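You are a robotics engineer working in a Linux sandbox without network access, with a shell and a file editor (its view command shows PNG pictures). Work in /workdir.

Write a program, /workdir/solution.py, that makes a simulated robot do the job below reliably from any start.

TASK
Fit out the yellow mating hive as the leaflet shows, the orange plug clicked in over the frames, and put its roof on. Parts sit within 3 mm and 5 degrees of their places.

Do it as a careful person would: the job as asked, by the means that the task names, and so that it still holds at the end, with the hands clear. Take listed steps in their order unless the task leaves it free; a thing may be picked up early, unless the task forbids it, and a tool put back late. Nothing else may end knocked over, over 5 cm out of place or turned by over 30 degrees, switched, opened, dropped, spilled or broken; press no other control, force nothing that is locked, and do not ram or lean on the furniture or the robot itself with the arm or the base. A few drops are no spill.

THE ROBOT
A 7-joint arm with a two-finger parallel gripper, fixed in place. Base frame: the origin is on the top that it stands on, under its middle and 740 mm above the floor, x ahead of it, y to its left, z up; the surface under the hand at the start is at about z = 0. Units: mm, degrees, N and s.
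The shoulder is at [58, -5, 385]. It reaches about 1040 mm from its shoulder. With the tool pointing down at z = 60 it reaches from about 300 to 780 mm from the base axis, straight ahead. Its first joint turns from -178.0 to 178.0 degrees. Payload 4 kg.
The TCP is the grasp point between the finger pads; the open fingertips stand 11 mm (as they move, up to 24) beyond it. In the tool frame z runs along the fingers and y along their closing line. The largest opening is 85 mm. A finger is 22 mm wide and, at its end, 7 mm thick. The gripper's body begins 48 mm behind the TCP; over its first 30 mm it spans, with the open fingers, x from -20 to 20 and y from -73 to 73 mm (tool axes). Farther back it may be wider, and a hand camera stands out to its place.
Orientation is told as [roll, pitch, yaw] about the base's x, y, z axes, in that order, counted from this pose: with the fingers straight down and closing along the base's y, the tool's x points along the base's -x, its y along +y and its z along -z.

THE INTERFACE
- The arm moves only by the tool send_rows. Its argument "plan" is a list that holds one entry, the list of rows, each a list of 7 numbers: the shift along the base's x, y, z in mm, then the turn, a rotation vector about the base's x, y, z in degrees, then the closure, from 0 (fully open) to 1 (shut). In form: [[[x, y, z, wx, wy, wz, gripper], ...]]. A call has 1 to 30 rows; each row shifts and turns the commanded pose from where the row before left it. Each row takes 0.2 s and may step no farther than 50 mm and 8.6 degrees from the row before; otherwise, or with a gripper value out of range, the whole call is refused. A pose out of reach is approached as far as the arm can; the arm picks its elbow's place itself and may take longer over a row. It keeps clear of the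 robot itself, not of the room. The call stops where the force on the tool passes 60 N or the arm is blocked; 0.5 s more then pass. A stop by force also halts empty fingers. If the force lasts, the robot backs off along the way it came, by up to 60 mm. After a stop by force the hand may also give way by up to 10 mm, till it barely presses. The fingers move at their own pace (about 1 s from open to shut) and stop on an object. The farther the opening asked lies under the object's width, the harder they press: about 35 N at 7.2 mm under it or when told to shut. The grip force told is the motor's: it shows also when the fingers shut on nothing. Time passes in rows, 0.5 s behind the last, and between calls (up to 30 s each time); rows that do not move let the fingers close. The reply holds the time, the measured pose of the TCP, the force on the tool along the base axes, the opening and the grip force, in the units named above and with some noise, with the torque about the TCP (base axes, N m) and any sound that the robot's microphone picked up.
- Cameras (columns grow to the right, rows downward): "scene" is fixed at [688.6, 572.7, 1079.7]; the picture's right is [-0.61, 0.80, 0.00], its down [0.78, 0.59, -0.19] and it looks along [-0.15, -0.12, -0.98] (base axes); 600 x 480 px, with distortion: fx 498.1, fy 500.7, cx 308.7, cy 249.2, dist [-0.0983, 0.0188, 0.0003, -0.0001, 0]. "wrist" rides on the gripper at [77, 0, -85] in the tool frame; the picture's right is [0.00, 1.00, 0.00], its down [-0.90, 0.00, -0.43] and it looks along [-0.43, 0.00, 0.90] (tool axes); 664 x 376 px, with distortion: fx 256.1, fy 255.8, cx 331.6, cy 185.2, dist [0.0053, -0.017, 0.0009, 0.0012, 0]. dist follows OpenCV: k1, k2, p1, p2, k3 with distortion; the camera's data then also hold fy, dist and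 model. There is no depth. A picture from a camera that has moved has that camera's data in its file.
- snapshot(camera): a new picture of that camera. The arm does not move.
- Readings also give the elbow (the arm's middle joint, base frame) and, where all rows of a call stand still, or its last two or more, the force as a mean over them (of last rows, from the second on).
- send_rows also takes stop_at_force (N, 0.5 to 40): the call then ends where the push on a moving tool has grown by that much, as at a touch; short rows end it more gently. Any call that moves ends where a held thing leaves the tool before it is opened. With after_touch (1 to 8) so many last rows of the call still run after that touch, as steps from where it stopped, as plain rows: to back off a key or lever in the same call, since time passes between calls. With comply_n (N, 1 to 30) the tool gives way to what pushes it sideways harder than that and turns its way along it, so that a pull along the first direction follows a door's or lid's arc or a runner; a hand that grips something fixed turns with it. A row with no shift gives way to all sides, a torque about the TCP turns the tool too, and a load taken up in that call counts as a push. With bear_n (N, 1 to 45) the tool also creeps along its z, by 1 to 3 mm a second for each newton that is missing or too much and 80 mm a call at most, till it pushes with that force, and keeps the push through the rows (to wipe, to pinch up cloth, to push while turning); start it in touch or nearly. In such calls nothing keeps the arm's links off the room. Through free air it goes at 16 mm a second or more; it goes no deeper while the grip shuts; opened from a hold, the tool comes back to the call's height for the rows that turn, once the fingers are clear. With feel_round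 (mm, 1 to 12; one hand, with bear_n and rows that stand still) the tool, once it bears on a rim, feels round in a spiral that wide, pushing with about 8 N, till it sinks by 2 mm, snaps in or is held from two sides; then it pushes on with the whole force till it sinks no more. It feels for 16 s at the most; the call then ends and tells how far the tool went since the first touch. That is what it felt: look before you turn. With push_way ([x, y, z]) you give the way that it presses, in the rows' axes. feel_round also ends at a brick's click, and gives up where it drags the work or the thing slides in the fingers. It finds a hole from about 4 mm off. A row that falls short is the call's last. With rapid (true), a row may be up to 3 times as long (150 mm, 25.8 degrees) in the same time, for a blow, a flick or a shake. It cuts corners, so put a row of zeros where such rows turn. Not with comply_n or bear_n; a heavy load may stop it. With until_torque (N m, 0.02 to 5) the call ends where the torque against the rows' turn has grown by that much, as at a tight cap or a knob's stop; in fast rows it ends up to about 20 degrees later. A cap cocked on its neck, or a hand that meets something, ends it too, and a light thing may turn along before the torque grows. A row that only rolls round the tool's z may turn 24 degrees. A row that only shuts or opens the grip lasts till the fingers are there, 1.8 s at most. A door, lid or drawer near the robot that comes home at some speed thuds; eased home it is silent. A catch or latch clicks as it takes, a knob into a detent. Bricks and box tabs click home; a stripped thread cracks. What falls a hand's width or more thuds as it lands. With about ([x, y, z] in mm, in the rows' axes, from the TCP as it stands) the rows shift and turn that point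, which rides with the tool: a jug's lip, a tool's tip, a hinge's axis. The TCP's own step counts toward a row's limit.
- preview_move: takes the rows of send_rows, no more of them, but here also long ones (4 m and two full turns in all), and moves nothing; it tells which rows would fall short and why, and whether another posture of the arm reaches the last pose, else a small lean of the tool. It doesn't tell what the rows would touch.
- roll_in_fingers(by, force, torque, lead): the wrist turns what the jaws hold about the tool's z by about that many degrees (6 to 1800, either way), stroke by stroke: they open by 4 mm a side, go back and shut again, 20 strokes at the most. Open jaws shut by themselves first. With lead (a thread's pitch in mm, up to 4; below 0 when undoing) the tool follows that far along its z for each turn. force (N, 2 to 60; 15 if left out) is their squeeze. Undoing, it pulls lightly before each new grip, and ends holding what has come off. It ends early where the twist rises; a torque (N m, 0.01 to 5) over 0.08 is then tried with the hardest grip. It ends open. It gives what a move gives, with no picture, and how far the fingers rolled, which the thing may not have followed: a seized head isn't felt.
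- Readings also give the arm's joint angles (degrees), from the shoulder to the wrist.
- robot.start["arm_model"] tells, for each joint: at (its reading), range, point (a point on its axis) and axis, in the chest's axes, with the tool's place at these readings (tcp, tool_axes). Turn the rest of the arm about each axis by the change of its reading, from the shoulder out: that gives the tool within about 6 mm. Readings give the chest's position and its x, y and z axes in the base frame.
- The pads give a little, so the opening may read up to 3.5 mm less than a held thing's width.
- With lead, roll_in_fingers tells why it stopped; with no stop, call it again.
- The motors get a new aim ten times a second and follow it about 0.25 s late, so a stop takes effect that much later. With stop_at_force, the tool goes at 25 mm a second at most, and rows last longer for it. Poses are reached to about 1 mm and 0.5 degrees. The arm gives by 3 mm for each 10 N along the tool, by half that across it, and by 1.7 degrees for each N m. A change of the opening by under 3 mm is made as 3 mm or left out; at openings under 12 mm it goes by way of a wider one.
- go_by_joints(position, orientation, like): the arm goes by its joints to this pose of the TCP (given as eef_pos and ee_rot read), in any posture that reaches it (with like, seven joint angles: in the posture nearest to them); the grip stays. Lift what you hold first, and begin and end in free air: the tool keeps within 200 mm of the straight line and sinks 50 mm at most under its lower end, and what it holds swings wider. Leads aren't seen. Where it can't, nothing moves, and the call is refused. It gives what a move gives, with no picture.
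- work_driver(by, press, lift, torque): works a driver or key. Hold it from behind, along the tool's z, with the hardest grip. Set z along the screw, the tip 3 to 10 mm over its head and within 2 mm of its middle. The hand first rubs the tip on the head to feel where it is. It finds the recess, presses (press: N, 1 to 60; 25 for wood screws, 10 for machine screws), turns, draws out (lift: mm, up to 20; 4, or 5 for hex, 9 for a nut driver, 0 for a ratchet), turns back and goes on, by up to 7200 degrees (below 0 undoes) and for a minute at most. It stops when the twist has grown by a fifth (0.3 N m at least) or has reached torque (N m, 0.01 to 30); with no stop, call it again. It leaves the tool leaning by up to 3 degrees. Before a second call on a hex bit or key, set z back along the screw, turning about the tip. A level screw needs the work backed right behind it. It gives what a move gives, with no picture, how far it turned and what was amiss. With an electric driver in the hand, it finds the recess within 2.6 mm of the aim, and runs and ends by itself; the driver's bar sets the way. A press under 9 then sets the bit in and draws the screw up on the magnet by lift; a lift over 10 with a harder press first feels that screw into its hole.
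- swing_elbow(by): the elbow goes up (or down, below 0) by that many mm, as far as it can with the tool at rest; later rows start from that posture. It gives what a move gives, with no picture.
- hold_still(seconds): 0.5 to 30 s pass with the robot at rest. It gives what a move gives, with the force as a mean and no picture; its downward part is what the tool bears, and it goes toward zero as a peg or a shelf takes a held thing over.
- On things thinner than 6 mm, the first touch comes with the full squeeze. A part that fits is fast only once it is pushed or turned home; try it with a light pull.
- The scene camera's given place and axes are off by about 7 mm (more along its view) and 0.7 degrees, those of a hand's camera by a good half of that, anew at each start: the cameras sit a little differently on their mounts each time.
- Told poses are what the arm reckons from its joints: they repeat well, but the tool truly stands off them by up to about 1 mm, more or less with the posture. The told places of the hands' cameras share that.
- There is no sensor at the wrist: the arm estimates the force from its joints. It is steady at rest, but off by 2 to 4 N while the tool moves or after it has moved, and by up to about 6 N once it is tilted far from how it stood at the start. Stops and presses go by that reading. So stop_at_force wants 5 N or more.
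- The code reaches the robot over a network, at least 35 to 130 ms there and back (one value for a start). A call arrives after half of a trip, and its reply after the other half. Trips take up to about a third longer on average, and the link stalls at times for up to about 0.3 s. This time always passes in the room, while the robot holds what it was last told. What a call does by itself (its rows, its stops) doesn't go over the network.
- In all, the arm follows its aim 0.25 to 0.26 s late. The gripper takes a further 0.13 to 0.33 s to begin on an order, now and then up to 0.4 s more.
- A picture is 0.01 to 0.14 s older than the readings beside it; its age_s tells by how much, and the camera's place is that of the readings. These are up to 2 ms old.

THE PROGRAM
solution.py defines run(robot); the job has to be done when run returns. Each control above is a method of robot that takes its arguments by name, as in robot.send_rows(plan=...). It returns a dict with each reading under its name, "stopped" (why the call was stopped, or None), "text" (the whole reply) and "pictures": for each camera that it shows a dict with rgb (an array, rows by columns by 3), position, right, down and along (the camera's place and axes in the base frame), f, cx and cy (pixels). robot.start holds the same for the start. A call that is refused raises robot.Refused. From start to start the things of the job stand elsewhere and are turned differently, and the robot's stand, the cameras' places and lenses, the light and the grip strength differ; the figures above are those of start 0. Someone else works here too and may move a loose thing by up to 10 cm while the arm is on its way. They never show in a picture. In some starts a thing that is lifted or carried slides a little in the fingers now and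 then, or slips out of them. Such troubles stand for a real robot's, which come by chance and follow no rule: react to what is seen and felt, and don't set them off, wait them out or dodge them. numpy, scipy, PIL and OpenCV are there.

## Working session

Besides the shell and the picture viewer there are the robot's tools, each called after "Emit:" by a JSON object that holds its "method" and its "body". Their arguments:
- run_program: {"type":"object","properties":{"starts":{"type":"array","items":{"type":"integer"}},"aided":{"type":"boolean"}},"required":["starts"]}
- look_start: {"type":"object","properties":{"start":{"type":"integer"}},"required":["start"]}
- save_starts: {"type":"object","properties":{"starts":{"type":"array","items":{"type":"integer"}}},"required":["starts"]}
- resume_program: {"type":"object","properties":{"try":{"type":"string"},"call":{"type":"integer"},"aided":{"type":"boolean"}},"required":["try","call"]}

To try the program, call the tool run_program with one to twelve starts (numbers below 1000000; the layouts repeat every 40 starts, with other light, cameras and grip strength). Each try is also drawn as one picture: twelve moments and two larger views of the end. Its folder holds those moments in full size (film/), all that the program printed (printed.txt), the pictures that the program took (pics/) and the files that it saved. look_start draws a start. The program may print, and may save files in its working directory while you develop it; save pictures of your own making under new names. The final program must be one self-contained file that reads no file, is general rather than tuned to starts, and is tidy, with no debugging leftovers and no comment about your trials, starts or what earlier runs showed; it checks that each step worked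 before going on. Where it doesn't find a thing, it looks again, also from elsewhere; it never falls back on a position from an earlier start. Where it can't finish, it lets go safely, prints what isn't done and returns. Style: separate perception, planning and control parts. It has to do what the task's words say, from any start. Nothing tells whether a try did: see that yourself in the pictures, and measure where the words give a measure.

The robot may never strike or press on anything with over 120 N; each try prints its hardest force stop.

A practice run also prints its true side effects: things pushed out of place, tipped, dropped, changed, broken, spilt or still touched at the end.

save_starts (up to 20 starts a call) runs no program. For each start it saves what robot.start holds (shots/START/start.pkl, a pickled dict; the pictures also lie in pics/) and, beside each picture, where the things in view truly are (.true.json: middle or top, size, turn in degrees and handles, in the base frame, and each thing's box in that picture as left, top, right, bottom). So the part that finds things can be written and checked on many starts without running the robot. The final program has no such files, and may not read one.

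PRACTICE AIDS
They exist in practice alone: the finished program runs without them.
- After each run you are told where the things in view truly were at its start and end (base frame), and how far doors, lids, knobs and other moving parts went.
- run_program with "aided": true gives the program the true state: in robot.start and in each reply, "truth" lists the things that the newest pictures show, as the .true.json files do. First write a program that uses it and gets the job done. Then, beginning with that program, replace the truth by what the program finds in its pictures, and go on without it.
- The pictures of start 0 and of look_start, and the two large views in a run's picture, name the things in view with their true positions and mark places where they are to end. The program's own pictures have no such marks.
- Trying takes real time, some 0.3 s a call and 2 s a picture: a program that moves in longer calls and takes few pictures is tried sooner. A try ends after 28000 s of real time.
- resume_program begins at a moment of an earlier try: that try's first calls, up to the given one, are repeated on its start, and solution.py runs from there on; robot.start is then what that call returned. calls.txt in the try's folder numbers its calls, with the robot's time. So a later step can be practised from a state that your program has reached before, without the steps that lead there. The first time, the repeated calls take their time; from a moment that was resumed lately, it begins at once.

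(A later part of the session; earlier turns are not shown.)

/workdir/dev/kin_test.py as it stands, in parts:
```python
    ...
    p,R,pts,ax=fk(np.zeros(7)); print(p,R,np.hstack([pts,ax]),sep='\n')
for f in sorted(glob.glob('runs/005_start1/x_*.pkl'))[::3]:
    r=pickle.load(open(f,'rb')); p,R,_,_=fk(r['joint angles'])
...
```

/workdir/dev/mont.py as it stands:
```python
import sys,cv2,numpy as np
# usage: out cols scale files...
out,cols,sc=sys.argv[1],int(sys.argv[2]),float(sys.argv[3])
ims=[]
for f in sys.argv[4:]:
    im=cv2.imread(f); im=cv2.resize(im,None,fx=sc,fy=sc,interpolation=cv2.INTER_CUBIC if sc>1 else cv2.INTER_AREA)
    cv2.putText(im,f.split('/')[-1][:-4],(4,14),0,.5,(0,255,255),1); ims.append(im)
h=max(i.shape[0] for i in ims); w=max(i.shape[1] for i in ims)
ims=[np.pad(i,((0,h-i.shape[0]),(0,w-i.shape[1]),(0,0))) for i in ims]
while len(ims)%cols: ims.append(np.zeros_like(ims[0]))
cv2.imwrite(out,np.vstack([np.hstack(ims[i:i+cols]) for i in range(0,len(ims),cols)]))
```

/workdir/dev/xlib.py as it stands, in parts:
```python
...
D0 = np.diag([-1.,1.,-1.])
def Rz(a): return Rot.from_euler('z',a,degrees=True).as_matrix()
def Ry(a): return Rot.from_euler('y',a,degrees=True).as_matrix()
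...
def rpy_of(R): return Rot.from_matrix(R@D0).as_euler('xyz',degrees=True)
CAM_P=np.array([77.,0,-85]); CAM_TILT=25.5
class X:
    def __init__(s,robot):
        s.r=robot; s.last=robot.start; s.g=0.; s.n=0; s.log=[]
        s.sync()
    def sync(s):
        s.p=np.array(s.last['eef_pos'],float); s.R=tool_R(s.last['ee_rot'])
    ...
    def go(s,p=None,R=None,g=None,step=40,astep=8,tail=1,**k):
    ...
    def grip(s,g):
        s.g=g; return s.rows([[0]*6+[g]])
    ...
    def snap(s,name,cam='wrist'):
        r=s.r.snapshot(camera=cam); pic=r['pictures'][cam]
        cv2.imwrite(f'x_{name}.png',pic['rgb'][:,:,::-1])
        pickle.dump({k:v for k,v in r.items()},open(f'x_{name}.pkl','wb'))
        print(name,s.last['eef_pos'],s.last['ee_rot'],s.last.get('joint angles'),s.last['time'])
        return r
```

```bash
cd /workdir; cat > dev/kin0.py <<'EOF'
class Kin:
    def __init__(self, model, chest):
        at = np.radians(model['at'])
        self.lo, self.hi = np.array(model['range'], float).T
        self.point = np.array(model['point'], float) + chest
        self.axis = np.array(model['axis'], float); self.axis /= np.linalg.norm(self.axis, axis=1)[:, None]
        self.tcp = np.array(model['tcp'], float) + chest; self.tool = np.array(model['tool_axes'], float).T
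        p, R, pts, ax = self.fk(-np.degrees(at)[None])
        self.tcp, self.tool, self.point, self.axis = p[0], R[0], pts[0], ax[0]
    def fk(self, q):
        q = np.radians(q); n = len(q)
        R = np.broadcast_to(np.eye(3), (n, 3, 3)); t = np.zeros((n, 3)); pts = []; ax = []
        for i in range(7):
            a, P = self.axis[i], self.point[i]
            pts.append(R @ P + t); ax.append(R @ a)
            K = np.cross(np.eye(3), a)
            Ri = np.eye(3) + np.sin(q[:, i, None, None]) * K + (1 - np.cos(q[:, i, None, None])) * (K @ K)
            R = R @ Ri; t = pts[-1] - R @ P
        return R @ self.tcp + t, R @ self.tool, np.stack(pts, 1), np.stack(ax, 1)
    def step(self, q, p, R, damp=1e-4):
        pc, Rc, pts, ax = self.fk(q)
        J = np.concatenate([np.cross(ax, pc[:, None] - pts) / 300, ax], 2).transpose(0, 2, 1)
        e = np.concatenate([(p - pc) / 300, Rot.from_matrix(R @ Rc.transpose(0, 2, 1)).as_rotvec()], 1)
        dq = (J.transpose(0, 2, 1) @ np.linalg.solve(J @ J.transpose(0, 2, 1) + damp * np.eye(6), e[..., None]))[..., 0]
        return q + np.degrees(dq), np.linalg.norm(e, axis=1) * 300
    def ik(self, p, R, swivel=np.arange(-60, 61, 10)):
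        S = np.array([self.point[0, 0], self.point[0, 1], self.point[1, 2]])
        Lu = self.point[3, 2] - S[2]; Lf = self.point[5, 2] - self.point[3, 2]; Lt = self.tcp[2] - self.point[5, 2]
        w = p - Lt * R[:, 2] - S; d = np.linalg.norm(w)
        if d > Lu + Lf - 1 or d < 200: return np.zeros((0, 7))
        w /= d; up = np.array([0, 0, 1.]) - w[2] * w; up /= np.linalg.norm(up)
        s = np.radians(swivel)[:, None]; c = (Lu ** 2 + d ** 2 - Lf ** 2) / (2 * Lu * d)
        u = c * w + np.sqrt(1 - c * c) * (np.cos(s) * up + np.sin(s) * np.cross(w, up))
        f = (d * w - Lu * u) / Lf; y = np.cross(u, f); y /= np.linalg.norm(y, axis=1)[:, None]
        R3 = np.stack([np.cross(y, u), y, u], 2); R4 = np.stack([np.cross(y, f), y, f], 2)
        import warnings
        with warnings.catch_warnings():
            warnings.simplefilter('ignore')
            a = Rot.from_matrix(R3).as_euler('ZYZ', degrees=True) * [1, 1, -1]
            b = Rot.from_matrix(R4.transpose(0, 2, 1) @ R @ self.tool.T).as_euler('ZYZ', degrees=True) * [-1, 1, -1]
        q4 = np.degrees(np.arccos(np.sum(u * f, 1)))[:, None]
        fl = lambda e: e * [1, -1, 1] + [180, 0, 180]
        q = np.vstack([np.hstack([x, q4, z]) for x in (a, fl(a)) for z in (b, fl(b))])
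        for _ in range(5): q, e = self.step(q, p, R)
        q = (q + 180) % 360 - 180
        return q[(e < .5) & np.all((q > self.lo + 2) & (q < self.hi - 2), 1)]
EOF
python3 - <<'EOF'
import re
s=open('/workdir/dev/xlib.py').read()
s=s.replace("pickle.dump({k:v for k,v in r.items()},","pickle.dump({**s.last,**r},")
s=s.replace("        s.sync()\n    def sync","        s.sync(); s.K=Kin(robot.start['arm_model'],np.array([0,0,384.8]))\n    def best(s,p,R):\n        q=s.K.ik(np.array(p,float),R)\n        if not len(q): return None\n        c=np.abs(q[:,2])*1.0+np.abs(q[:,4])*.3+np.sum(np.maximum(0,20-np.minimum(q-s.K.lo,s.K.hi-q))**2,1)*.3\n        return q[np.argmin(c)]\n    def jump(s,p,R,q=None):\n        q=s.best(p,R) if q is None else q\n        if q is None: print('NO IK',p); return None\n        t=s.last['time']; q0=np.array(s.last['joint angles'])\n        try: s.last=s.r.go_by_joints(position=[float(v) for v in p],orientation=[float(v) for v in rpy_of(R)],like=[float(v) for v in q])\n        except s.r.Refused as e: print('REFUSED',e); return None\n        print('jump dt %.1f maxdq %.0f'%(s.last['time']-t,np.abs(q-q0).max()),'qerr',np.round(s.last['joint angles']-q,1),'perr',np.round(s.last['eef_pos']-np.array(p),1),s.last['stopped'])\n        s.p,s.R=np.array(p,float),R\n        return s.last\n    def sync")
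open('/workdir/dev/xlib.py','w').write(s)
EOF
cat > dev/e3.py <<'EOF'
def run(robot):
    x=X(robot)
    def pose(t,d,az,el):
        R=Rz(az)@Ry((el-90+CAM_TILT))@D0
        al=R@np.array([-np.sin(np.radians(CAM_TILT)),0,np.cos(np.radians(CAM_TILT))])
        return np.array(t,float)-d*al-R@CAM_P,R
    def L(n,t,d,az,el,up=200):
        p,R=pose(t,d,az,el)
        pa=np.array([p[0],p[1],max(p[2],up)])
        if x.best(pa,R) is None or x.best(p,R) is None: print('skip',n); return
        if x.p[2]<up: x.go([x.p[0],x.p[1],up],tail=0)
        if x.jump(pa,R) is None: return
        q0=np.array([x.last['joint angles']])
        for a in np.linspace(0,1,12)[1:]:
            q0,_=x.K.step(q0,pa+(p-pa)*a,R); q0,_=x.K.step(q0,pa+(p-pa)*a,R)
        x.go(p,R,tail=2); print('   minnorm err',np.round(x.last['joint angles']-q0[0],1),'dz',p[2]-pa[2]); x.snap(n)
    sc=robot.start['pictures']['scene']; c=sc['position']+330*sc['along']
    x.go([420,420,450])
    for i,a in enumerate([0,90,180]):
        R=Rz(50)@Ry(-90)@Rz(a)@D0
        if x.jump(c+60*R[:,2],R): x.snap(f'hand{i}','scene'); print(x.last['text'])
    x.g=1.;x.grip(1.); x.snap('hand3','scene'); x.snap('closed'); print(x.last['text'])
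    for g in (.8,.6,.4,.2,0):
        x.grip(g); print(g,x.last['gripper_width']); x.snap(f'g{int(g*10)}')
    x.jump([420,420,450],Rz(45)@D0)
    x.snap('scene','scene')
    hv=[507,445,100]
    L('hive0',[527,445,100],210,6,80); L('hive1',[507,445,100],200,96,80); L('hive2',[507,445,100],200,-84,75); L('hive3',[487,445,100],200,186,75)
    L('hive4',[545,530,40],210,-84,64.5,up=200); L('hive5',[545,530,40],230,-84,50,up=200);L('hive6',[545,530,40],230,-30,64.5);L('hive7',[545,530,40],230,-140,64.5)
    L('slot0',[110,498,25],170,4,50); L('slot1',[110,498,25],190,94,50); L('slot2',[110,498,25],200,-86,64.5);L('slot3',[110,498,25],200,50,64.5)
    L('gate0',[157,303,8],180,-30,40);L('gate1',[157,303,8],170,150,64.5);L('gate2',[157,303,8],170,-100,45)
    L('stand0',[60,100,100],300,-90,50,up=250); L('stand1',[60,100,100],350,-135,55,up=250)
    b=[843,312,10]
    L('board0',b,240,2,55); L('board1',b,260,25,45); L('board2',b,240,-30,50)
    b=[805,510,40]
    L('roof0',b,280,30,45); L('roof1',b,280,10,35); L('roof2',b,280,60,35)
EOF
cat dev/xlib.py dev/kin0.py dev/e3.py > solution.py
```

```text
(no output)
```

Emit:
{"method": "run_program", "body": {"starts": [1]}}

```text
start 1: the program ran to its end; ended at 238 s after 87 calls; force stops 0; side effects: none; picture: runs/006_start1/film.png
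truly, at the start (base frame, mm): yellow mating hive middle [507.0, 445.0, 57.0], turned -174.0 degrees; little comb frame middle [302.0, 510.0, 51.0], turned -176.0 degrees; little comb frame middle [262.0, 508.0, 51.0], turned -176.0 degrees; little comb frame middle [222.0, 505.0, 51.0], turned -176.0 degrees; little comb frame middle [182.0, 502.0, 51.0], turned -176.0 degrees; white queen excluder middle [144.0, 500.0, 55.0], turned -176.0 degrees; red entrance gate middle [157.0, 303.0, 3.0], turned -120.0 degrees; blue bee feeder middle [332.0, 370.0, 45.0], turned -1.0 degrees; plywood crown board middle [843.0, 312.0, 12.0], turned -178.0 degrees; tin hive roof middle [805.0, 510.0, 31.0], turned -179.0 degrees; orange cell plug middle [560.0, 286.0, 14.0], turned 115.0 degrees; wooden plug rest middle [230.0, 295.0, 12.0], turned 180.0 degrees; slotted frame holder middle [206.0, 504.0, 15.0], turned -176.0 degrees; hive leaflet middle [517.0, 91.0, 133.0], turned 177.0 degrees
truly, at the end (base frame, mm): yellow mating hive middle [507.0, 445.0, 57.0], turned -174.0 degrees; little comb frame middle [302.0, 510.0, 51.0], turned -176.0 degrees; little comb frame middle [262.0, 508.0, 51.0], turned -176.0 degrees; little comb frame middle [222.0, 505.0, 51.0], turned -176.0 degrees; little comb frame middle [182.0, 502.0, 51.0], turned -176.0 degrees; white queen excluder middle [144.0, 500.0, 55.0], turned -176.0 degrees; red entrance gate middle [157.0, 303.0, 3.0], turned -120.0 degrees; blue bee feeder middle [332.0, 370.0, 45.0], turned -1.0 degrees; plywood crown board middle [843.0, 312.0, 12.0], turned -178.0 degrees; tin hive roof middle [805.0, 510.0, 31.0], turned -179.0 degrees; orange cell plug middle [560.0, 286.0, 14.0], turned 115.0 degrees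; hive leaflet middle [517.0, 91.0, 133.0], turned 177.0 degrees
 0.2 -0.8 -0.2  0.5] dz -79.48294313002788
slot3 [104.4, 490.8, 120.5] [0.1, -0.1, 49.8] [85.0, 45.6, 0.5, 96.9, -0.6, 37.4, 145.6] 141.4
jump dt 6.5 maxdq 111 qerr [-0.9  0.  -1.1 -0.1  0.4  0.3 -0.3] perr [-0.2 -0.1  0. ] None
   minnorm err [-0.9  0.  -1.  -0.1  0.7  0.5 -0.4] dz -121.71355859639868
gate0 [128.8, 319.2, 78.4] [-0.3, -24.4, -29.9] [98.1, 48.1, 3.0, 118.5, 33.0, 32.9, 23.4] 151.1
jump dt 7.6 maxdq 136 qerr [ 0.3  0.   0.3  0.1 -0.3 -0.1  0.2] perr [-0.4 -0.5 -0.3] None
   minnorm err [ 0.1 -0.1  0.1  0.1 -1.1 -0.   0.9] dz -123.5605016605237
gate1 [153.6, 304.8, 76.9] [0.0, 0.0, 149.8] [72.8, 41.8, 0.2, 131.3, -1.6, 6.9, -101.2] 162.2
jump dt 6.2 maxdq 106 qerr [-0.7  0.1 -1.3 -0.1  1.   0.3 -1.1] perr [-0.3  0.1  0.1] None
   minnorm err [-0.2  0.1 -0.5 -0.1  0.8  0.1 -0.9] dz -126.21324578012172
gate2 [160.1, 321.9, 73.5] [0.2, -19.6, -100.0] [73.6, 49.9, -1.2, 107.9, 4.4, 41.8, 1.7] 172.0
jump dt 2.1 maxdq 27 qerr [-2.4  0.  -3.2 -0.1  0.7  0.1 -1.3] perr [-0.2  0.1  0.3] None
   minnorm err [ 0.2  0.  -0.  -0.   0.2  0.1 -0.6] dz 0.0
stand0 [59.8, 196.9, 266.9] [0.3, -14.5, -90.1] [87.3, 9.0, -3.0, 129.2, 0.7, 56.4, -1.0] 177.2
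jump dt 2.2 maxdq 26 qerr [ 9.8 -0.3  9.5  0.2  0.3  0.1 -0.6] perr [-0.2  0.2  0.1] None
   minnorm err [ 0.   0.1 -0.  -0.1  0.   0.2 -0.1] dz 0.0
stand1 [138.2, 178.5, 315.7] [0.1, -9.6, -135.1] [71.6, -1.7, 9.7, 127.7, -2.7, 63.3, -15.5] 180.6
skip board0
jump dt 8.1 maxdq 142 qerr [ 0.1  0.3  0.4 -0.4  0.   0.4 -0.3] perr [-0.2  0.4 -0.3] None
   minnorm err [-0.   0.   0.1 -0.4  0.4  0.3 -0.4] dz -60.573635473332445
board1 [767.7, 277.0, 139.8] [-0.2, -19.3, 25.1] [32.8, 65.7, 32.3, 53.9, -40.1, 49.6, -155.6] 190.2
skip board2
jump dt 14.5 maxdq 145 qerr [-0.9  0.7 -4.9 -0.4  5.  -0.7 -1.4] perr [-0.1  0.6 -0.6] None
   minnorm err [-0.1 -0.  -0.2  0.2  0.2  0.1 -0.2] dz -16.431499849601494
roof0 [720.7, 461.2, 183.5] [0.1, -19.5, 29.8] [30.0, 71.4, -26.0, 30.5, -150.3, -62.0, -14.7] 207.1
jump dt 10.2 maxdq 173 qerr [-0.2  0.1 -0.8 -0.2  0.8  0.3 -0.1] perr [0.3 0.1 0.4] None
   minnorm err [-0.1  0.1 -0.3 -0.1  0.3  0.2  0.1] dz -35.46221784863161
roof1 [686.6, 489.6, 165.0] [-0.1, -29.5, 10.2] [44.0, 64.4, -0.1, 50.6, 24.2, 42.6, 131.4] 219.7
jump dt 14.1 maxdq 264 qerr [ 0.4  0.   1.5  0.  -2.1  0.3  1. ] perr [-0.6  0.  -0.7] None
   minnorm err [-0.2  0.1 -0.1 -0.1 -0.3  0.2  0.4] dz -35.46221784863161
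roof2 [744.7, 405.3, 164.8] [0.2, -29.6, 60.0] [24.2, 64.9, 0.7, 49.5, -25.9, 44.0, -128.6] 237.6
```

```bash
cd /workdir; R=$(ls -d runs/* | tail -1); echo $R; grep -vE "^(time|eef_pos|ee_rot|force|wrist_t|chest|elbow|joint angles|gripper)" $R/printed.txt | cut -c1-150
```

```text
runs/006_start1
solution.py:126: UserWarning: Gimbal lock detected. Setting third angle to zero since it is not possible to uniquely determine all angles.
  if x.jump(c+60*R[:,2],R): x.snap(f'hand{i}','scene'); print(x.last['text'])
jump dt 14.9 maxdq 282 qerr [ 0.5 -0.   1.1  0.2 -3.7  0.2  3.2] perr [-0.2 -0.1 -0.2] None
hand0 [582.9, 617.5, 817.2] [-174.1, -90.0, -135.7] [58.0, 27.0, 17.3, 53.2, -38.6, 12.4, -149.9] 16.7
jump dt 4.3 maxdq 62 qerr [ 0.9 -0.1  1.6  0.1 -2.5  0.   1.6] perr [-0.4 -0.1 -0.1] None
hand1 [582.7, 617.5, 817.3] [-90.0, -0.2, 139.9] [50.1, 26.9, 1.2, 52.6, -4.9, 10.6, -85.9] 21.0
solution.py:126: UserWarning: Gimbal lock detected. Setting third angle to zero since it is not possible to uniquely determine all angles.
  if x.jump(c+60*R[:,2],R): x.snap(f'hand{i}','scene'); print(x.last['text'])
jump dt 5.5 maxdq 88 qerr [-1.3  0.2 -2.5 -0.3  4.4  0.2 -3. ] perr [ 0.4  0.3 -0.2] None
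hand2 [583.5, 617.9, 817.2] [32.0, 90.0, -97.9] [47.9, 27.2, -2.9, 52.2, 2.0, 10.8, -0.5] 26.5
hand3 [583.4, 617.9, 817.4] [26.6, 90.0, -103.3] [47.9, 27.2, -2.9, 52.2, 2.0, 10.8, -0.6] 28.7
closed [583.4, 617.9, 817.4] [26.6, 90.0, -103.3] [47.9, 27.2, -2.9, 52.2, 2.0, 10.8, -0.6] 28.7
mean force: [3.06, -1.38, -4.89]
joints allow a turn about the tool's z of: [220.0, -220.0]
0.8 16.8
g8 [583.4, 617.9, 817.4] [23.3, 90.0, -106.5] [47.9, 27.2, -2.9, 52.2, 2.0, 10.8, -0.6] 30.4
0.6 34.0
g6 [583.4, 617.9, 817.3] [23.5, 90.0, -106.3] [47.9, 27.2, -2.9, 52.2, 2.0, 10.8, -0.6] 31.8
0.4 50.8
g4 [583.4, 617.8, 817.3] [21.5, 90.0, -108.3] [47.9, 27.2, -2.9, 52.2, 2.0, 10.8, -0.6] 33.3
0.2 68.0
g2 [583.4, 617.9, 817.3] [18.7, 90.0, -111.1] [47.9, 27.2, -2.9, 52.2, 2.0, 10.8, -0.6] 34.9
0 84.8
g0 [583.4, 617.9, 817.2] [16.9, 90.0, -112.9] [47.9, 27.1, -2.9, 52.2, 1.9, 10.8, -0.6] 36.5
jump dt 9.0 maxdq 162 qerr [ 0.2 -0.1  0.8 -0.  -0.7 -0.2  0.2] perr [ 0.2  0.4 -0.2] None
scene [420.2, 420.4, 449.8] [0.2, 0.0, 44.9] [33.4, 39.6, -40.4, 48.8, 24.5, 98.1, 161.9] 45.5
skip hive0
jump dt 15.8 maxdq 298 qerr [ 0.7  0.1  3.  -0.3 -2.8  0.2  1.4] perr [ 0.1 -0.3 -0.4] None
   minnorm err [-0.1  0.2 -0.  -0.4 -0.1  0.4  0.5] dz -5.524392878317116
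hive1 [505.4, 461.7, 194.8] [0.3, 15.5, 96.4] [51.8, 67.3, 3.1, 32.5, 8.0, 91.3, -134.6] 62.6
jump dt 10.7 maxdq 196 qerr [-0.   0.  -0.2 -0.1  0.2  0.  -0.2] perr [0.3 0.1 0.2] None
   minnorm err [ 0.1  0.  -0.  -0.1  0.1  0.1 -0. ] dz -4.423637348017849
hive2 [508.1, 436.6, 195.6] [0.0, 10.4, -83.9] [39.8, 49.6, -0.3, 70.5, -10.4, 54.5, 61.8] 75.5
jump dt 6.5 maxdq 112 qerr [ 0.6 -0.1  0.9  0.3 -0.7 -0.5  0.5] perr [-0.1 -0.  -0.4] None
   minnorm err [ 0.1 -0.1  0.   0.3  0.1 -0.3 -0. ] dz -4.423637348017849
hive3 [478.8, 444.3, 195.5] [-0.1, 10.7, -173.9] [50.8, 46.6, 0.9, 77.0, 8.9, 49.0, -49.5] 84.2
skip hive4
skip hive5
jump dt 8.4 maxdq 150 qerr [-0.3 -0.6 -1.3  1.4  1.2 -1.  -0.3] perr [-0.3 -0.5  0.1] None
   minnorm err [-0.   0.  -0.1 -0.1  0.2  0.1 -0.1] dz -37.405384599532056
hive6 [525.5, 541.6, 162.8] [0.0, 0.0, -30.1] [48.9, 72.8, -1.4, 24.0, 1.4, 83.2, 100.4] 94.9
skip hive7
jump dt 4.1 maxdq 74 qerr [-1.6  0.  -2.7 -0.1  2.4  0.6 -2.1] perr [-0.3  0.4  0.5] None
   minnorm err [ 0.3 -0.   0.2  0.1 -0.  -0.  -0.1] dz -107.78573378972091
slot0 [96.2, 496.7, 92.5] [0.0, -14.7, 4.0] [95.2, 49.9, 0.7, 97.1, 24.7, 35.7, 68.8] 101.8
jump dt 12.7 maxdq 235 qerr [ 2.2  0.1  3.  -0.  -4.   0.3  3.7] perr [-0.5 -0.1 -0.4] None
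   minnorm err [ 0.2 -0.1  0.3 -0.1 -1.6  0.3  1.4] dz -92.46484492734135
slot1 [111.6, 471.6, 107.8] [0.1, -14.4, 93.9] [80.5, 41.8, -1.5, 116.0, -15.2, 8.4, -152.8] 119.0
jump dt 9.0 maxdq 164 qerr [-1.6  0.1 -2.3  0.   1.6 -0.1 -1.4] perr [0.4 0.1 0. ] None
   minnorm err [-0.5 -0.  -0.5  0.1  0.2 -0.1 -0.3] dz -79.48294313002789
slot2 [109.5, 507.1, 120.8] [-0.2, 0.1, -86.2] [82.7, 47.1, -2.3, 93.1, 2.3, 39.8, 7.7] 131.1
jump dt 7.6 maxdq 136 qerr [-0.2 -0.  -0.2  0.1  0.2 -0.2 -0.3] perr [0.3 0.4 0. ] None
   minnorm err [ 0.4 -0.1  0.7  0.2 -0.8 -0.2  0.5] dz -79.48294313002788
slot3 [104.4, 490.8, 120.5] [0.1, -0.1, 49.8] [85.0, 45.6, 0.5, 96.9, -0.6, 37.4, 145.6] 141.4
jump dt 6.5 maxdq 111 qerr [-0.9  0.  -1.1 -0.1  0.4  0.3 -0.3] perr [-0.2 -0.1  0. ] None
   minnorm err [-0.9  0.  -1.  -0.1  0.7  0.5 -0.4] dz -121.71355859639868
gate0 [128.8, 319.2, 78.4] [-0.3, -24.4, -29.9] [98.1, 48.1, 3.0, 118.5, 33.0, 32.9, 23.4] 151.1
jump dt 7.6 maxdq 136 qerr [ 0.3  0.   0.3  0.1 -0.3 -0.1  0.2] perr [-0.4 -0.5 -0.3] None
   minnorm err [ 0.1 -0.1  0.1  0.1 -1.1 -0.   0.9] dz -123.5605016605237
gate1 [153.6, 304.8, 76.9] [0.0, 0.0, 149.8] [72.8, 41.8, 0.2, 131.3, -1.6, 6.9, -101.2] 162.2
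jump dt 6.2 maxdq 106 qerr [-0.7  0.1 -1.3 -0.1  1.   0.3 -1.1] perr [-0.3  0.1  0.1] None
   minnorm err [-0.2  0.1 -0.5 -0.1  0.8  0.1 -0.9] dz -126.21324578012172
gate2 [160.1, 321.9, 73.5] [0.2, -19.6, -100.0] [73.6, 49.9, -1.2, 107.9, 4.4, 41.8, 1.7] 172.0
jump dt 2.1 maxdq 27 qerr [-2.4  0.  -3.2 -0.1  0.7  0.1 -1.3] perr [-0.2  0.1  0.3] None
   minnorm err [ 0.2  0.  -0.  -0.   0.2  0.1 -0.6] dz 0.0
stand0 [59.8, 196.9, 266.9] [0.3, -14.5, -90.1] [87.3, 9.0, -3.0, 129.2, 0.7, 56.4, -1.0] 177.2
jump dt 2.2 maxdq 26 qerr [ 9.8 -0.3  9.5  0.2  0.3  0.1 -0.6] perr [-0.2  0.2  0.1] None
   minnorm err [ 0.   0.1 -0.  -0.1  0.   0.2 -0.1] dz 0.0
stand1 [138.2, 178.5, 315.7] [0.1, -9.6, -135.1] [71.6, -1.7, 9.7, 127.7, -2.7, 63.3, -15.5] 180.6
skip board0
jump dt 8.1 maxdq 142 qerr [ 0.1  0.3  0.4 -0.4  0.   0.4 -0.3] perr [-0.2  0.4 -0.3] None
   minnorm err [-0.   0.   0.1 -0.4  0.4  0.3 -0.4] dz -60.573635473332445
board1 [767.7, 277.0, 139.8] [-0.2, -19.3, 25.1] [32.8, 65.7, 32.3, 53.9, -40.1, 49.6, -155.6] 190.2
skip board2
jump dt 14.5 maxdq 145 qerr [-0.9  0.7 -4.9 -0.4  5.  -0.7 -1.4] perr [-0.1  0.6 -0.6] None
   minnorm err [-0.1 -0.  -0.2  0.2  0.2  0.1 -0.2] dz -16.431499849601494
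roof0 [720.7, 461.2, 183.5] [0.1, -19.5, 29.8] [30.0, 71.4, -26.0, 30.5, -150.3, -62.0, -14.7] 207.1
jump dt 10.2 maxdq 173 qerr [-0.2  0.1 -0.8 -0.2  0.8  0.3 -0.1] perr [0.3 0.1 0.4] None
   minnorm err [-0.1  0.1 -0.3 -0.1  0.3  0.2  0.1] dz -35.46221784863161
roof1 [686.6, 489.6, 165.0] [-0.1, -29.5, 10.2] [44.0, 64.4, -0.1, 50.6, 24.2, 42.6, 131.4] 219.7
jump dt 14.1 maxdq 264 qerr [ 0.4  0.   1.5  0.  -2.1  0.3  1. ] perr [-0.6  0.  -0.7] None
   minnorm err [-0.2  0.1 -0.1 -0.1 -0.3  0.2  0.4] dz -35.46221784863161
roof2 [744.7, 405.3, 164.8] [0.2, -29.6, 60.0] [24.2, 64.9, 0.7, 49.5, -25.9, 44.0, -128.6] 237.6
```

```bash
cd /workdir; R=runs/006_start1; python3 dev/mont.py view/a.png 3 1 $R/x_hand[0-3].png $R/x_closed.png $R/x_stand1.png;  python3 dev/mont.py view/b.png 3 1 $R/x_hive*.png $R/x_slot*.png $R/x_gate0.png $R/x_board1.png $R/x_roof[12].png
```

```text
(no output)
```

View /workdir/view/a.png

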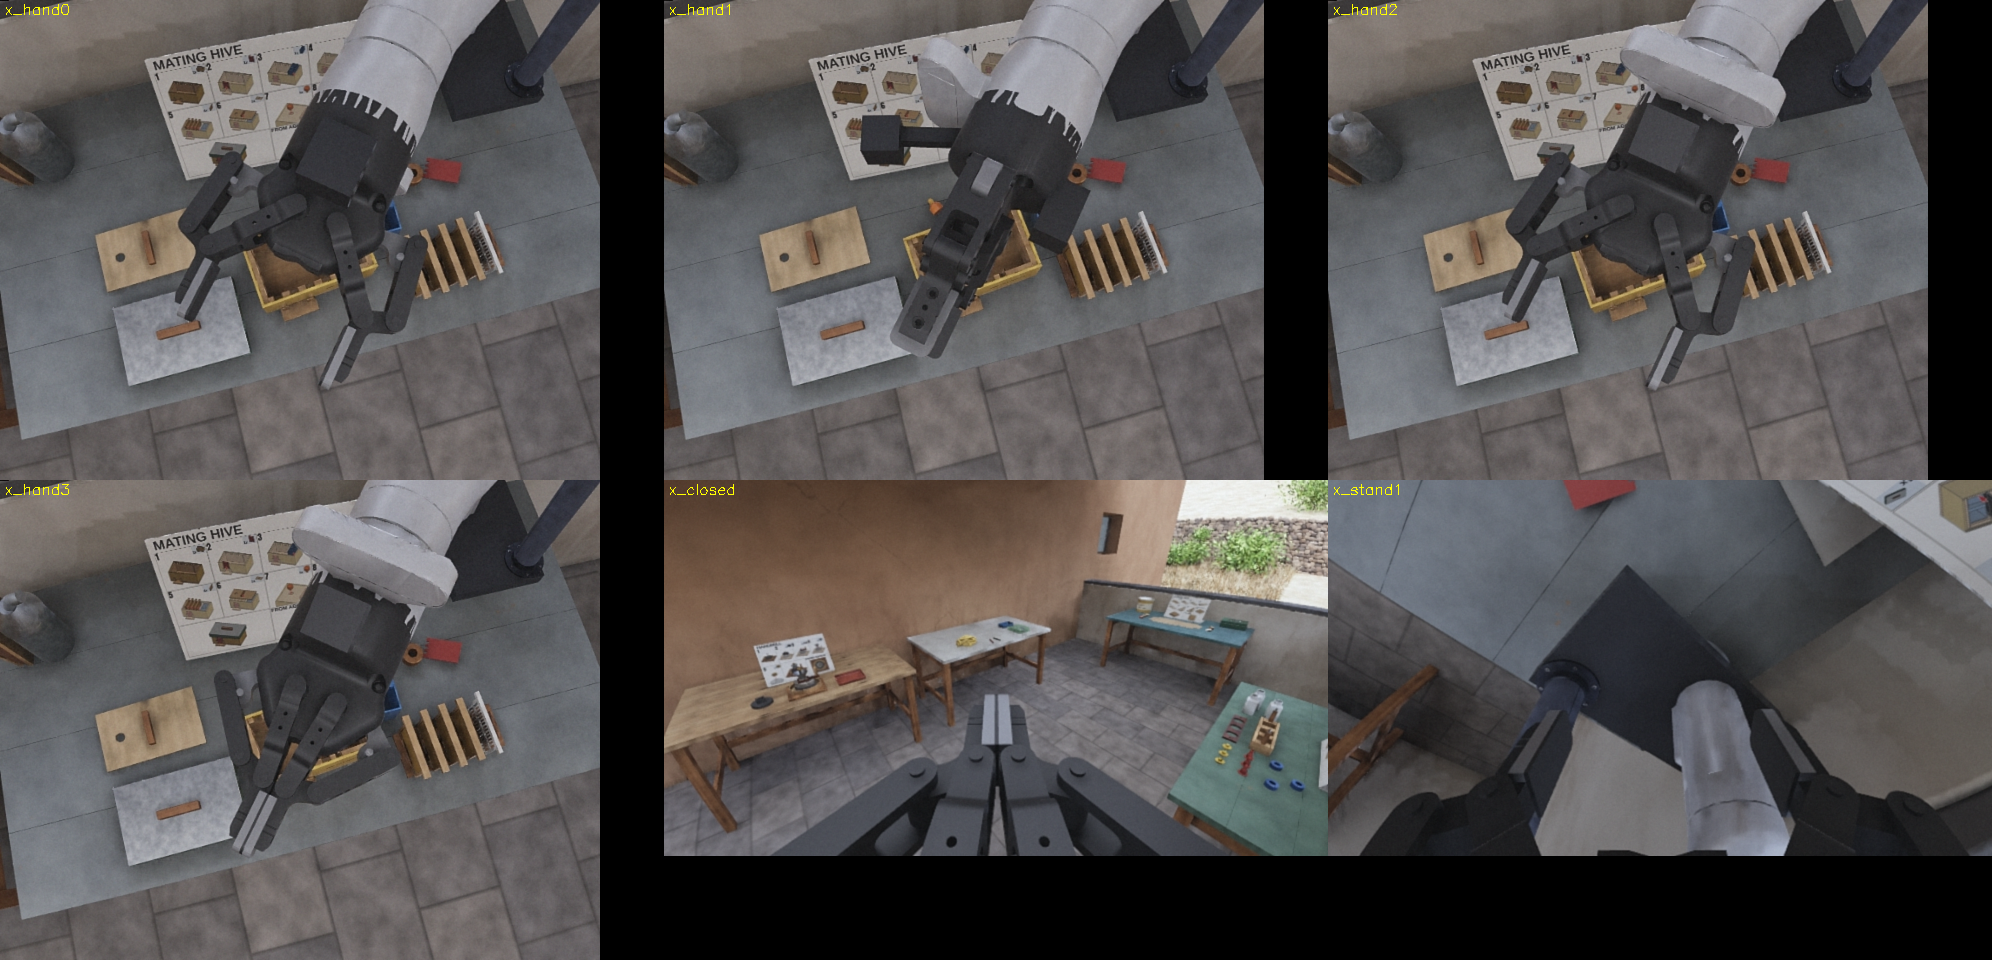

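View /workdir/view/b.png

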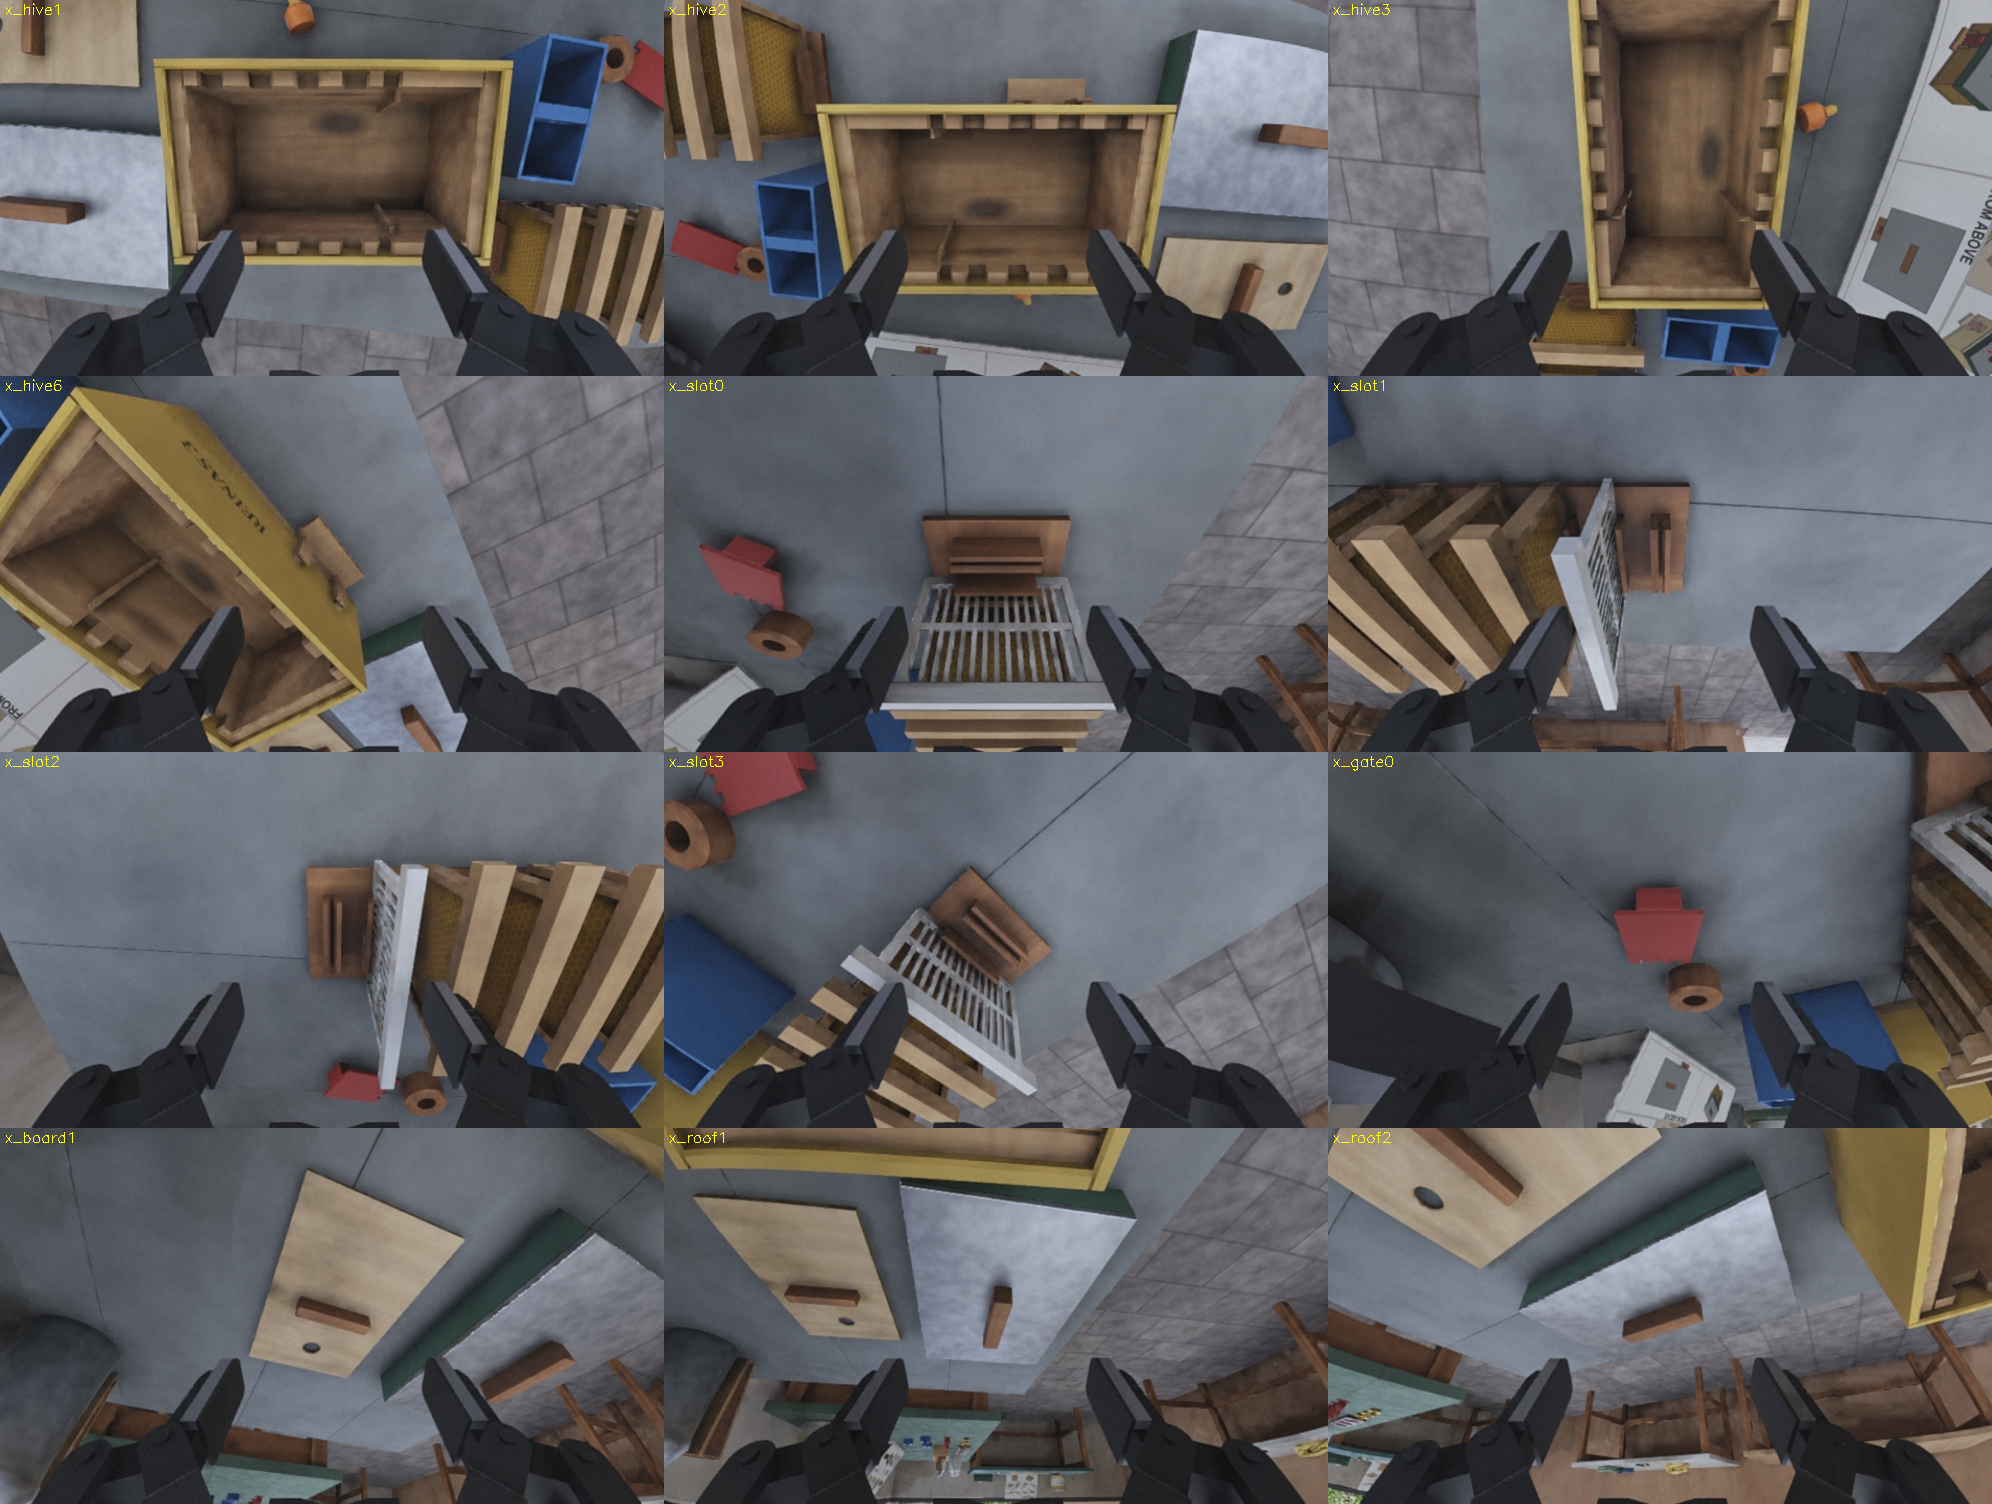

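```bash
cd /workdir; cat > dev/p1_geometry.py <<'EOF'
import itertools
import warnings

import cv2
import numpy as np
from scipy.spatial.transform import Rotation

# =============================================================================
# Geometry: poses are 4 x 4 matrices, lengths are mm, angles are degrees
# =============================================================================

UP = np.array([0.0, 0.0, 1.0])


def shift(x=0.0, y=0.0, z=0.0):
    pose = np.eye(4)
    pose[:3, 3] = x, y, z
    return pose


def turn(x=0.0, y=0.0, z=0.0):
    """The turn by a rotation vector."""
    pose = np.eye(4)
    pose[:3, :3] = Rotation.from_rotvec([x, y, z], degrees=True).as_matrix()
    return pose


def inverse(pose):
    result = np.eye(4)
    result[:3, :3] = pose[:3, :3].T
    result[:3, 3] = -pose[:3, :3].T @ pose[:3, 3]
    return result


def carry(pose, points):
    return np.asarray(points, float) @ pose[:3, :3].T + pose[:3, 3]


def rotvec(matrix):
    return Rotation.from_matrix(matrix[..., :3, :3]).as_rotvec(degrees=True)


def unit(vectors):
    return vectors / np.maximum(np.linalg.norm(vectors, axis=-1, keepdims=True), 1e-9)


def heading(vector):
    return np.degrees(np.arctan2(vector[1], vector[0]))


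def apart(a, b):
    """Distance and angle between two poses."""
    return np.linalg.norm(a[:3, 3] - b[:3, 3]), np.linalg.norm(rotvec(inverse(a) @ b))


def nudged(pose, step):
    """The pose shifted by step[:3] and turned by step[3:] about its own origin, in the outer axes."""
    result = turn(*step[3:]) @ pose
    result[:3, 3] = pose[:3, 3] + step[:3]
    return result


def difference(pose, origin):
    """The step that nudges origin to pose."""
    return np.r_[pose[:3, 3] - origin[:3, 3], rotvec(pose[:3, :3] @ origin[:3, :3].T)]


def between(a, b, count):
    """Evenly spaced poses after a, up to b."""
    step = difference(b, a)
    return [nudged(a, step * (i + 1) / count) for i in range(count)]


TOOL_DOWN = turn(y=180)


def pose_of_reading(reading):
    pose = shift(*reading["eef_pos"])
    pose[:3, :3] = Rotation.from_euler("xyz", reading["ee_rot"], degrees=True).as_matrix()
    return pose @ TOOL_DOWN


def angles_of_pose(pose):
    with warnings.catch_warnings():
        warnings.simplefilter("ignore")
        return Rotation.from_matrix((pose @ TOOL_DOWN)[:3, :3]).as_euler("xyz", degrees=True)

EOF
cat > dev/meas.py <<'EOF'
import sys,pickle,glob,re
sys.path.insert(0,'/workdir/dev')
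from p1_geometry import *
from scipy.optimize import least_squares
np.set_printoptions(precision=2,suppress=True,linewidth=150)
def load(run,name,cam='wrist'):
    r=pickle.load(open(f'/workdir/runs/{run}/x_{name}.pkl','rb')); p=dict(r['pictures'][cam])
    T=np.eye(4); T[:3,:3]=Rotation.from_matrix(np.c_[p['right'],p['down'],p['along']]).as_matrix(); T[:3,3]=p['position']; p['T']=T; p['name']=run[:3]+name
    if 'eef_pos' in r: p['tool']=pose_of_reading(r)
    p['f32']=p['rgb'].astype(np.float32)
    return p
def proj(p,pts,m=np.zeros(6)):
    T=p['T']@shift(*m[:3])@turn(*m[3:6]); c=carry(inverse(T),pts); x=c[...,0]/c[...,2]; y=c[...,1]/c[...,2]
    k1,k2,p1,p2,k3=p['dist']; r=x*x+y*y; s=1+r*(k1+r*(k2+r*k3))
    u=x*s+2*p1*x*y+p2*(r+2*x*x); v=y*s+p1*(r+2*y*y)+2*p2*x*y
    bad=(r>2.9)|(c[...,2]<5)
    return np.where(bad[...,None],-999,np.stack([p['f']*u+p['cx'],p['fy']*v+p['cy']],-1))
def rect(p,T,xr,yr,m,s=4,gain=1.3):
    X,Y=np.meshgrid(np.arange(xr[0],xr[1],1/s),np.arange(yr[1],yr[0],-1/s))
    uv=proj(p,carry(T,np.stack([X,Y,0*X],-1)),m).astype(np.float32)
    im=np.clip(cv2.remap(p['f32'],uv[...,0],uv[...,1],cv2.INTER_CUBIC)*gain,0,255).astype(np.uint8)[:,:,::-1].copy()
    for x in range(int(np.ceil(xr[0]/5)*5),int(xr[1]),5):
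        u=int((x-xr[0])*s); cv2.line(im,(u,0),(u,10 if x%10 else 18),(0,255,255),1)
        if x%10==0:
            im[::6,u]=(0,255,255)
            if x%20==0 or s>5: cv2.putText(im,str(x),(u+2,28),0,.4,(0,255,255),1)
    for y in range(int(np.ceil(yr[0]/5)*5),int(yr[1]),5):
        v=min(int((yr[1]-y)*s),im.shape[0]-1); cv2.line(im,(0,v),(10,v),(0,255,255),1)
        if y%10==0: im[v,::6]=(0,255,255); cv2.putText(im,str(y),(12,v-2),0,.4,(0,255,255),1)
    return im
def profile(p,uv,n,rng):
    o=np.arange(-rng-1,rng+1.01,.5); t=n[:,::-1]*[1,-1]
    pr=0
    for k in (-1,0,1):
        g=(uv[:,None]+o[None,:,None]*n[:,None]+k*t[:,None]).astype(np.float32)
        pr=pr+cv2.remap(p['f32'],g[...,0],g[...,1],cv2.INTER_CUBIC)/3
    return o[1:-1],np.linalg.norm(pr[:,2:]-pr[:,:-2],axis=2)
def find(p,uv,n,rng):
    o,g=profile(p,uv,n,rng)
    pk=(g[:,1:-1]>=g[:,:-2])&(g[:,1:-1]>g[:,2:]); sc=pk*g[:,1:-1]*np.exp(-.5*(o[1:-1]/(rng*.7))**2)
    i=sc.argmax(1)+1; r=np.arange(len(i)); a,b,c=g[r,i-1],g[r,i],g[r,i+1]
    return o[i]+.25*(a-c)/(a-2*b+c-1e-6), np.where(sc.max(1)>0,b,0)
def fit(views,edges,x0,free,rngs=(6,4,3,2,2,2),sig={},show=None,minc=6):
    """edges(x)-> list of (a,b,viewnames or None) in world; x dict of params incl m0..m5"""
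    x=dict(x0); M=lambda x:np.array([x[f'm{i}'] for i in range(6)])
    def pts(x,counts=None):
        E=edges(x); counts=counts or [max(2,int(np.linalg.norm(e[1]-e[0])/3)) for e in E]
        P=np.vstack([e[0]+(e[1]-e[0])*((np.arange(c)+1)/(c+1))[:,None] for e,c in zip(E,counts)])
        D=np.vstack([np.tile(unit(e[1]-e[0]),(c,1)) for e,c in zip(E,counts)])
        return P,D,counts,[e[2] if len(e)>2 else None for e,c in zip(E,counts) for _ in range(c)]
    for rng in rngs:
        P,D,counts,who=pts(x); obs=[]
        for p in views:
            uv=proj(p,P,M(x)); t=unit(proj(p,P+.1*D,M(x))-uv); n=t[:,::-1]*[1,-1]
            h,w=p['rgb'].shape[:2]
            ok=(uv[:,0]>8)&(uv[:,0]<w-8)&(uv[:,1]>8)&(uv[:,1]<h-8)&np.array([a is None or p['name'] in a for a in who])
            if w==664: ok&=~((uv[:,1]>225)&(np.abs(uv[:,0]-332)>80)&(np.abs(uv[:,0]-332)<125+(uv[:,1]-225)*1.6))
            i=np.flatnonzero(ok)
            if not len(i): continue
            d,s=find(p,uv[i],n[i],rng); k=s>minc
            obs.append((p,i[k],(uv[i]+d[:,None]*n[i])[k],n[i][k]))
        def res(v,split=False):
            y={**x,**dict(zip(free,v))}; P=pts(y,counts)[0]
            r=[np.sum((proj(p,P[i],M(y))-q)*n,1) for p,i,q,n in obs]
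            if split: return r
            return np.concatenate(r+[np.array([(y[k]-x0[k])/s for k,s in sig.items()])])
        s=least_squares(res,[x[k] for k in free],loss='cauchy',f_scale=rng/5); x.update(zip(free,s.x))
    print({k:round(float(x[k]),2) for k in free}); print([(o[0]['name'],len(r),round(float(np.median(np.abs(r))),2)) for o,r in zip(obs,res(s.x,True)) if len(r)])
    if show:
        ims=[]
        for (p,i,q,n),r in zip(obs,res(s.x,True)):
            im=cv2.resize(p['rgb'][:,:,::-1],None,fx=2,fy=2,interpolation=cv2.INTER_CUBIC)
            for a,e in zip(q+n*r[:,None],r): cv2.circle(im,tuple(int(v) for v in np.round(a*2+.5)),1,(0,255,0) if abs(e)<.5 else (0,0,255),-1)
            cv2.imwrite(f'/workdir/view/{show}_{p["name"]}.png',im)
    return x
def loop(T,x0,x1,y0,y1,z,who=None):
    c=carry(T,[[x0,y0,z],[x1,y0,z],[x1,y1,z],[x0,y1,z]]); return [(c[i],c[(i+1)%4],who) for i in range(4)]
def tile(ims,cols,out):
    h=max(i.shape[0] for i in ims); w=max(i.shape[1] for i in ims)
    ims=[np.pad(i,((0,h-i.shape[0]),(0,w-i.shape[1]),(0,0))) for i in ims]
    while len(ims)%cols: ims.append(np.zeros_like(ims[0]))
    cv2.imwrite('/workdir/view/'+out,np.vstack([np.hstack(ims[i:i+cols]) for i in range(0,len(ims),cols)]))
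A='005_start1'; B='006_start1'
EOF
cat > dev/m1.py <<'EOF'
from meas import *
V=[load(B,n) for n in ('hive1','hive2','hive3','hive6')]+[load(A,n) for n in ('hive0','hive1','hive2','hive3','hive4','hive5','feed2')]
for p in V[:4]:
    C=inverse(p['tool'])@p['T']; print(C[:3,3],rotvec(C))
c=carry(shift(507,445,0)@turn(z=-174),[0,15,0])
x0=dict(x=c[0],y=c[1],yaw=-174,L=121,W=74,t=5.5,z=114,**{f'm{i}':0 for i in range(6)})
def edges(x):
    T=shift(x['x'],x['y'],0)@turn(z=x['yaw']); L,W,t=x['L'],x['W'],x['t']
    return loop(T,-L,L,-W,W,x['z'])+loop(T,-L+t,L-t,-W+t,W-t,x['z'])
ms=[f'm{i}' for i in range(6)]
x=fit(V,edges,x0,['x','y','yaw']+ms,rngs=(8,6,4,3,2,2),sig={k:5 for k in ms})
x=fit(V,edges,x,['x','y','yaw','L','W','t','z']+ms,rngs=(3,2,2,2),show='h')
pickle.dump(x,open('/workdir/dev/hive1.pkl','wb'))
m=np.array([x[k] for k in ms]); T=shift(x['x'],x['y'],0)@turn(z=x['yaw'])
tile([rect(V[i],T@shift(z=106),(-130,130),(-80,80),m,s=3.8) for i in (0,1,6,7)],2,'a.png')
EOF
cd dev; python3 m1.py
```

```text
[ 76.27  -0.58 -84.08] [-19.97 -20.    88.41]
[ 77.46   0.38 -84.1 ] [-20.   -19.93  88.39]
[ 77.19  -0.75 -84.23] [-19.99 -19.91  88.38]
[ 76.65   0.42 -83.9 ] [-20.01 -19.98  88.32]
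{'x': 508.61, 'y': 431.4, 'yaw': -174.29, 'm0': -0.2, 'm1': 0.19, 'm2': -0.68, 'm3': -0.09, 'm4': -0.06, 'm5': 0.26}
[('006hive1', 406, 0.55), ('006hive2', 375, 0.42), ('006hive3', 320, 0.52), ('006hive6', 318, 0.43), ('005hive0', 377, 0.43), ('005hive1', 384, 0.45), ('005hive2', 441, 0.45), ('005hive3', 376, 0.76), ('005hive4', 140, 0.8), ('005hive5', 157, 0.17), ('005feed2', 116, 0.46)]
{'x': 508.66, 'y': 431.35, 'yaw': -174.33, 'L': 120.98, 'W': 74.17, 't': 6.72, 'z': 113.41, 'm0': -0.07, 'm1': 0.26, 'm2': -0.31, 'm3': -0.08, 'm4': -0.09, 'm5': 0.29}
[('006hive1', 410, 0.21), ('006hive2', 374, 0.35), ('006hive3', 320, 0.2), ('006hive6', 323, 0.66), ('005hive0', 376, 0.34), ('005hive1', 386, 0.35), ('005hive2', 440, 0.18), ('005hive3', 379, 0.21), ('005hive4', 137, 0.24), ('005hive5', 157, 0.75), ('005feed2', 113, 0.37)]
```

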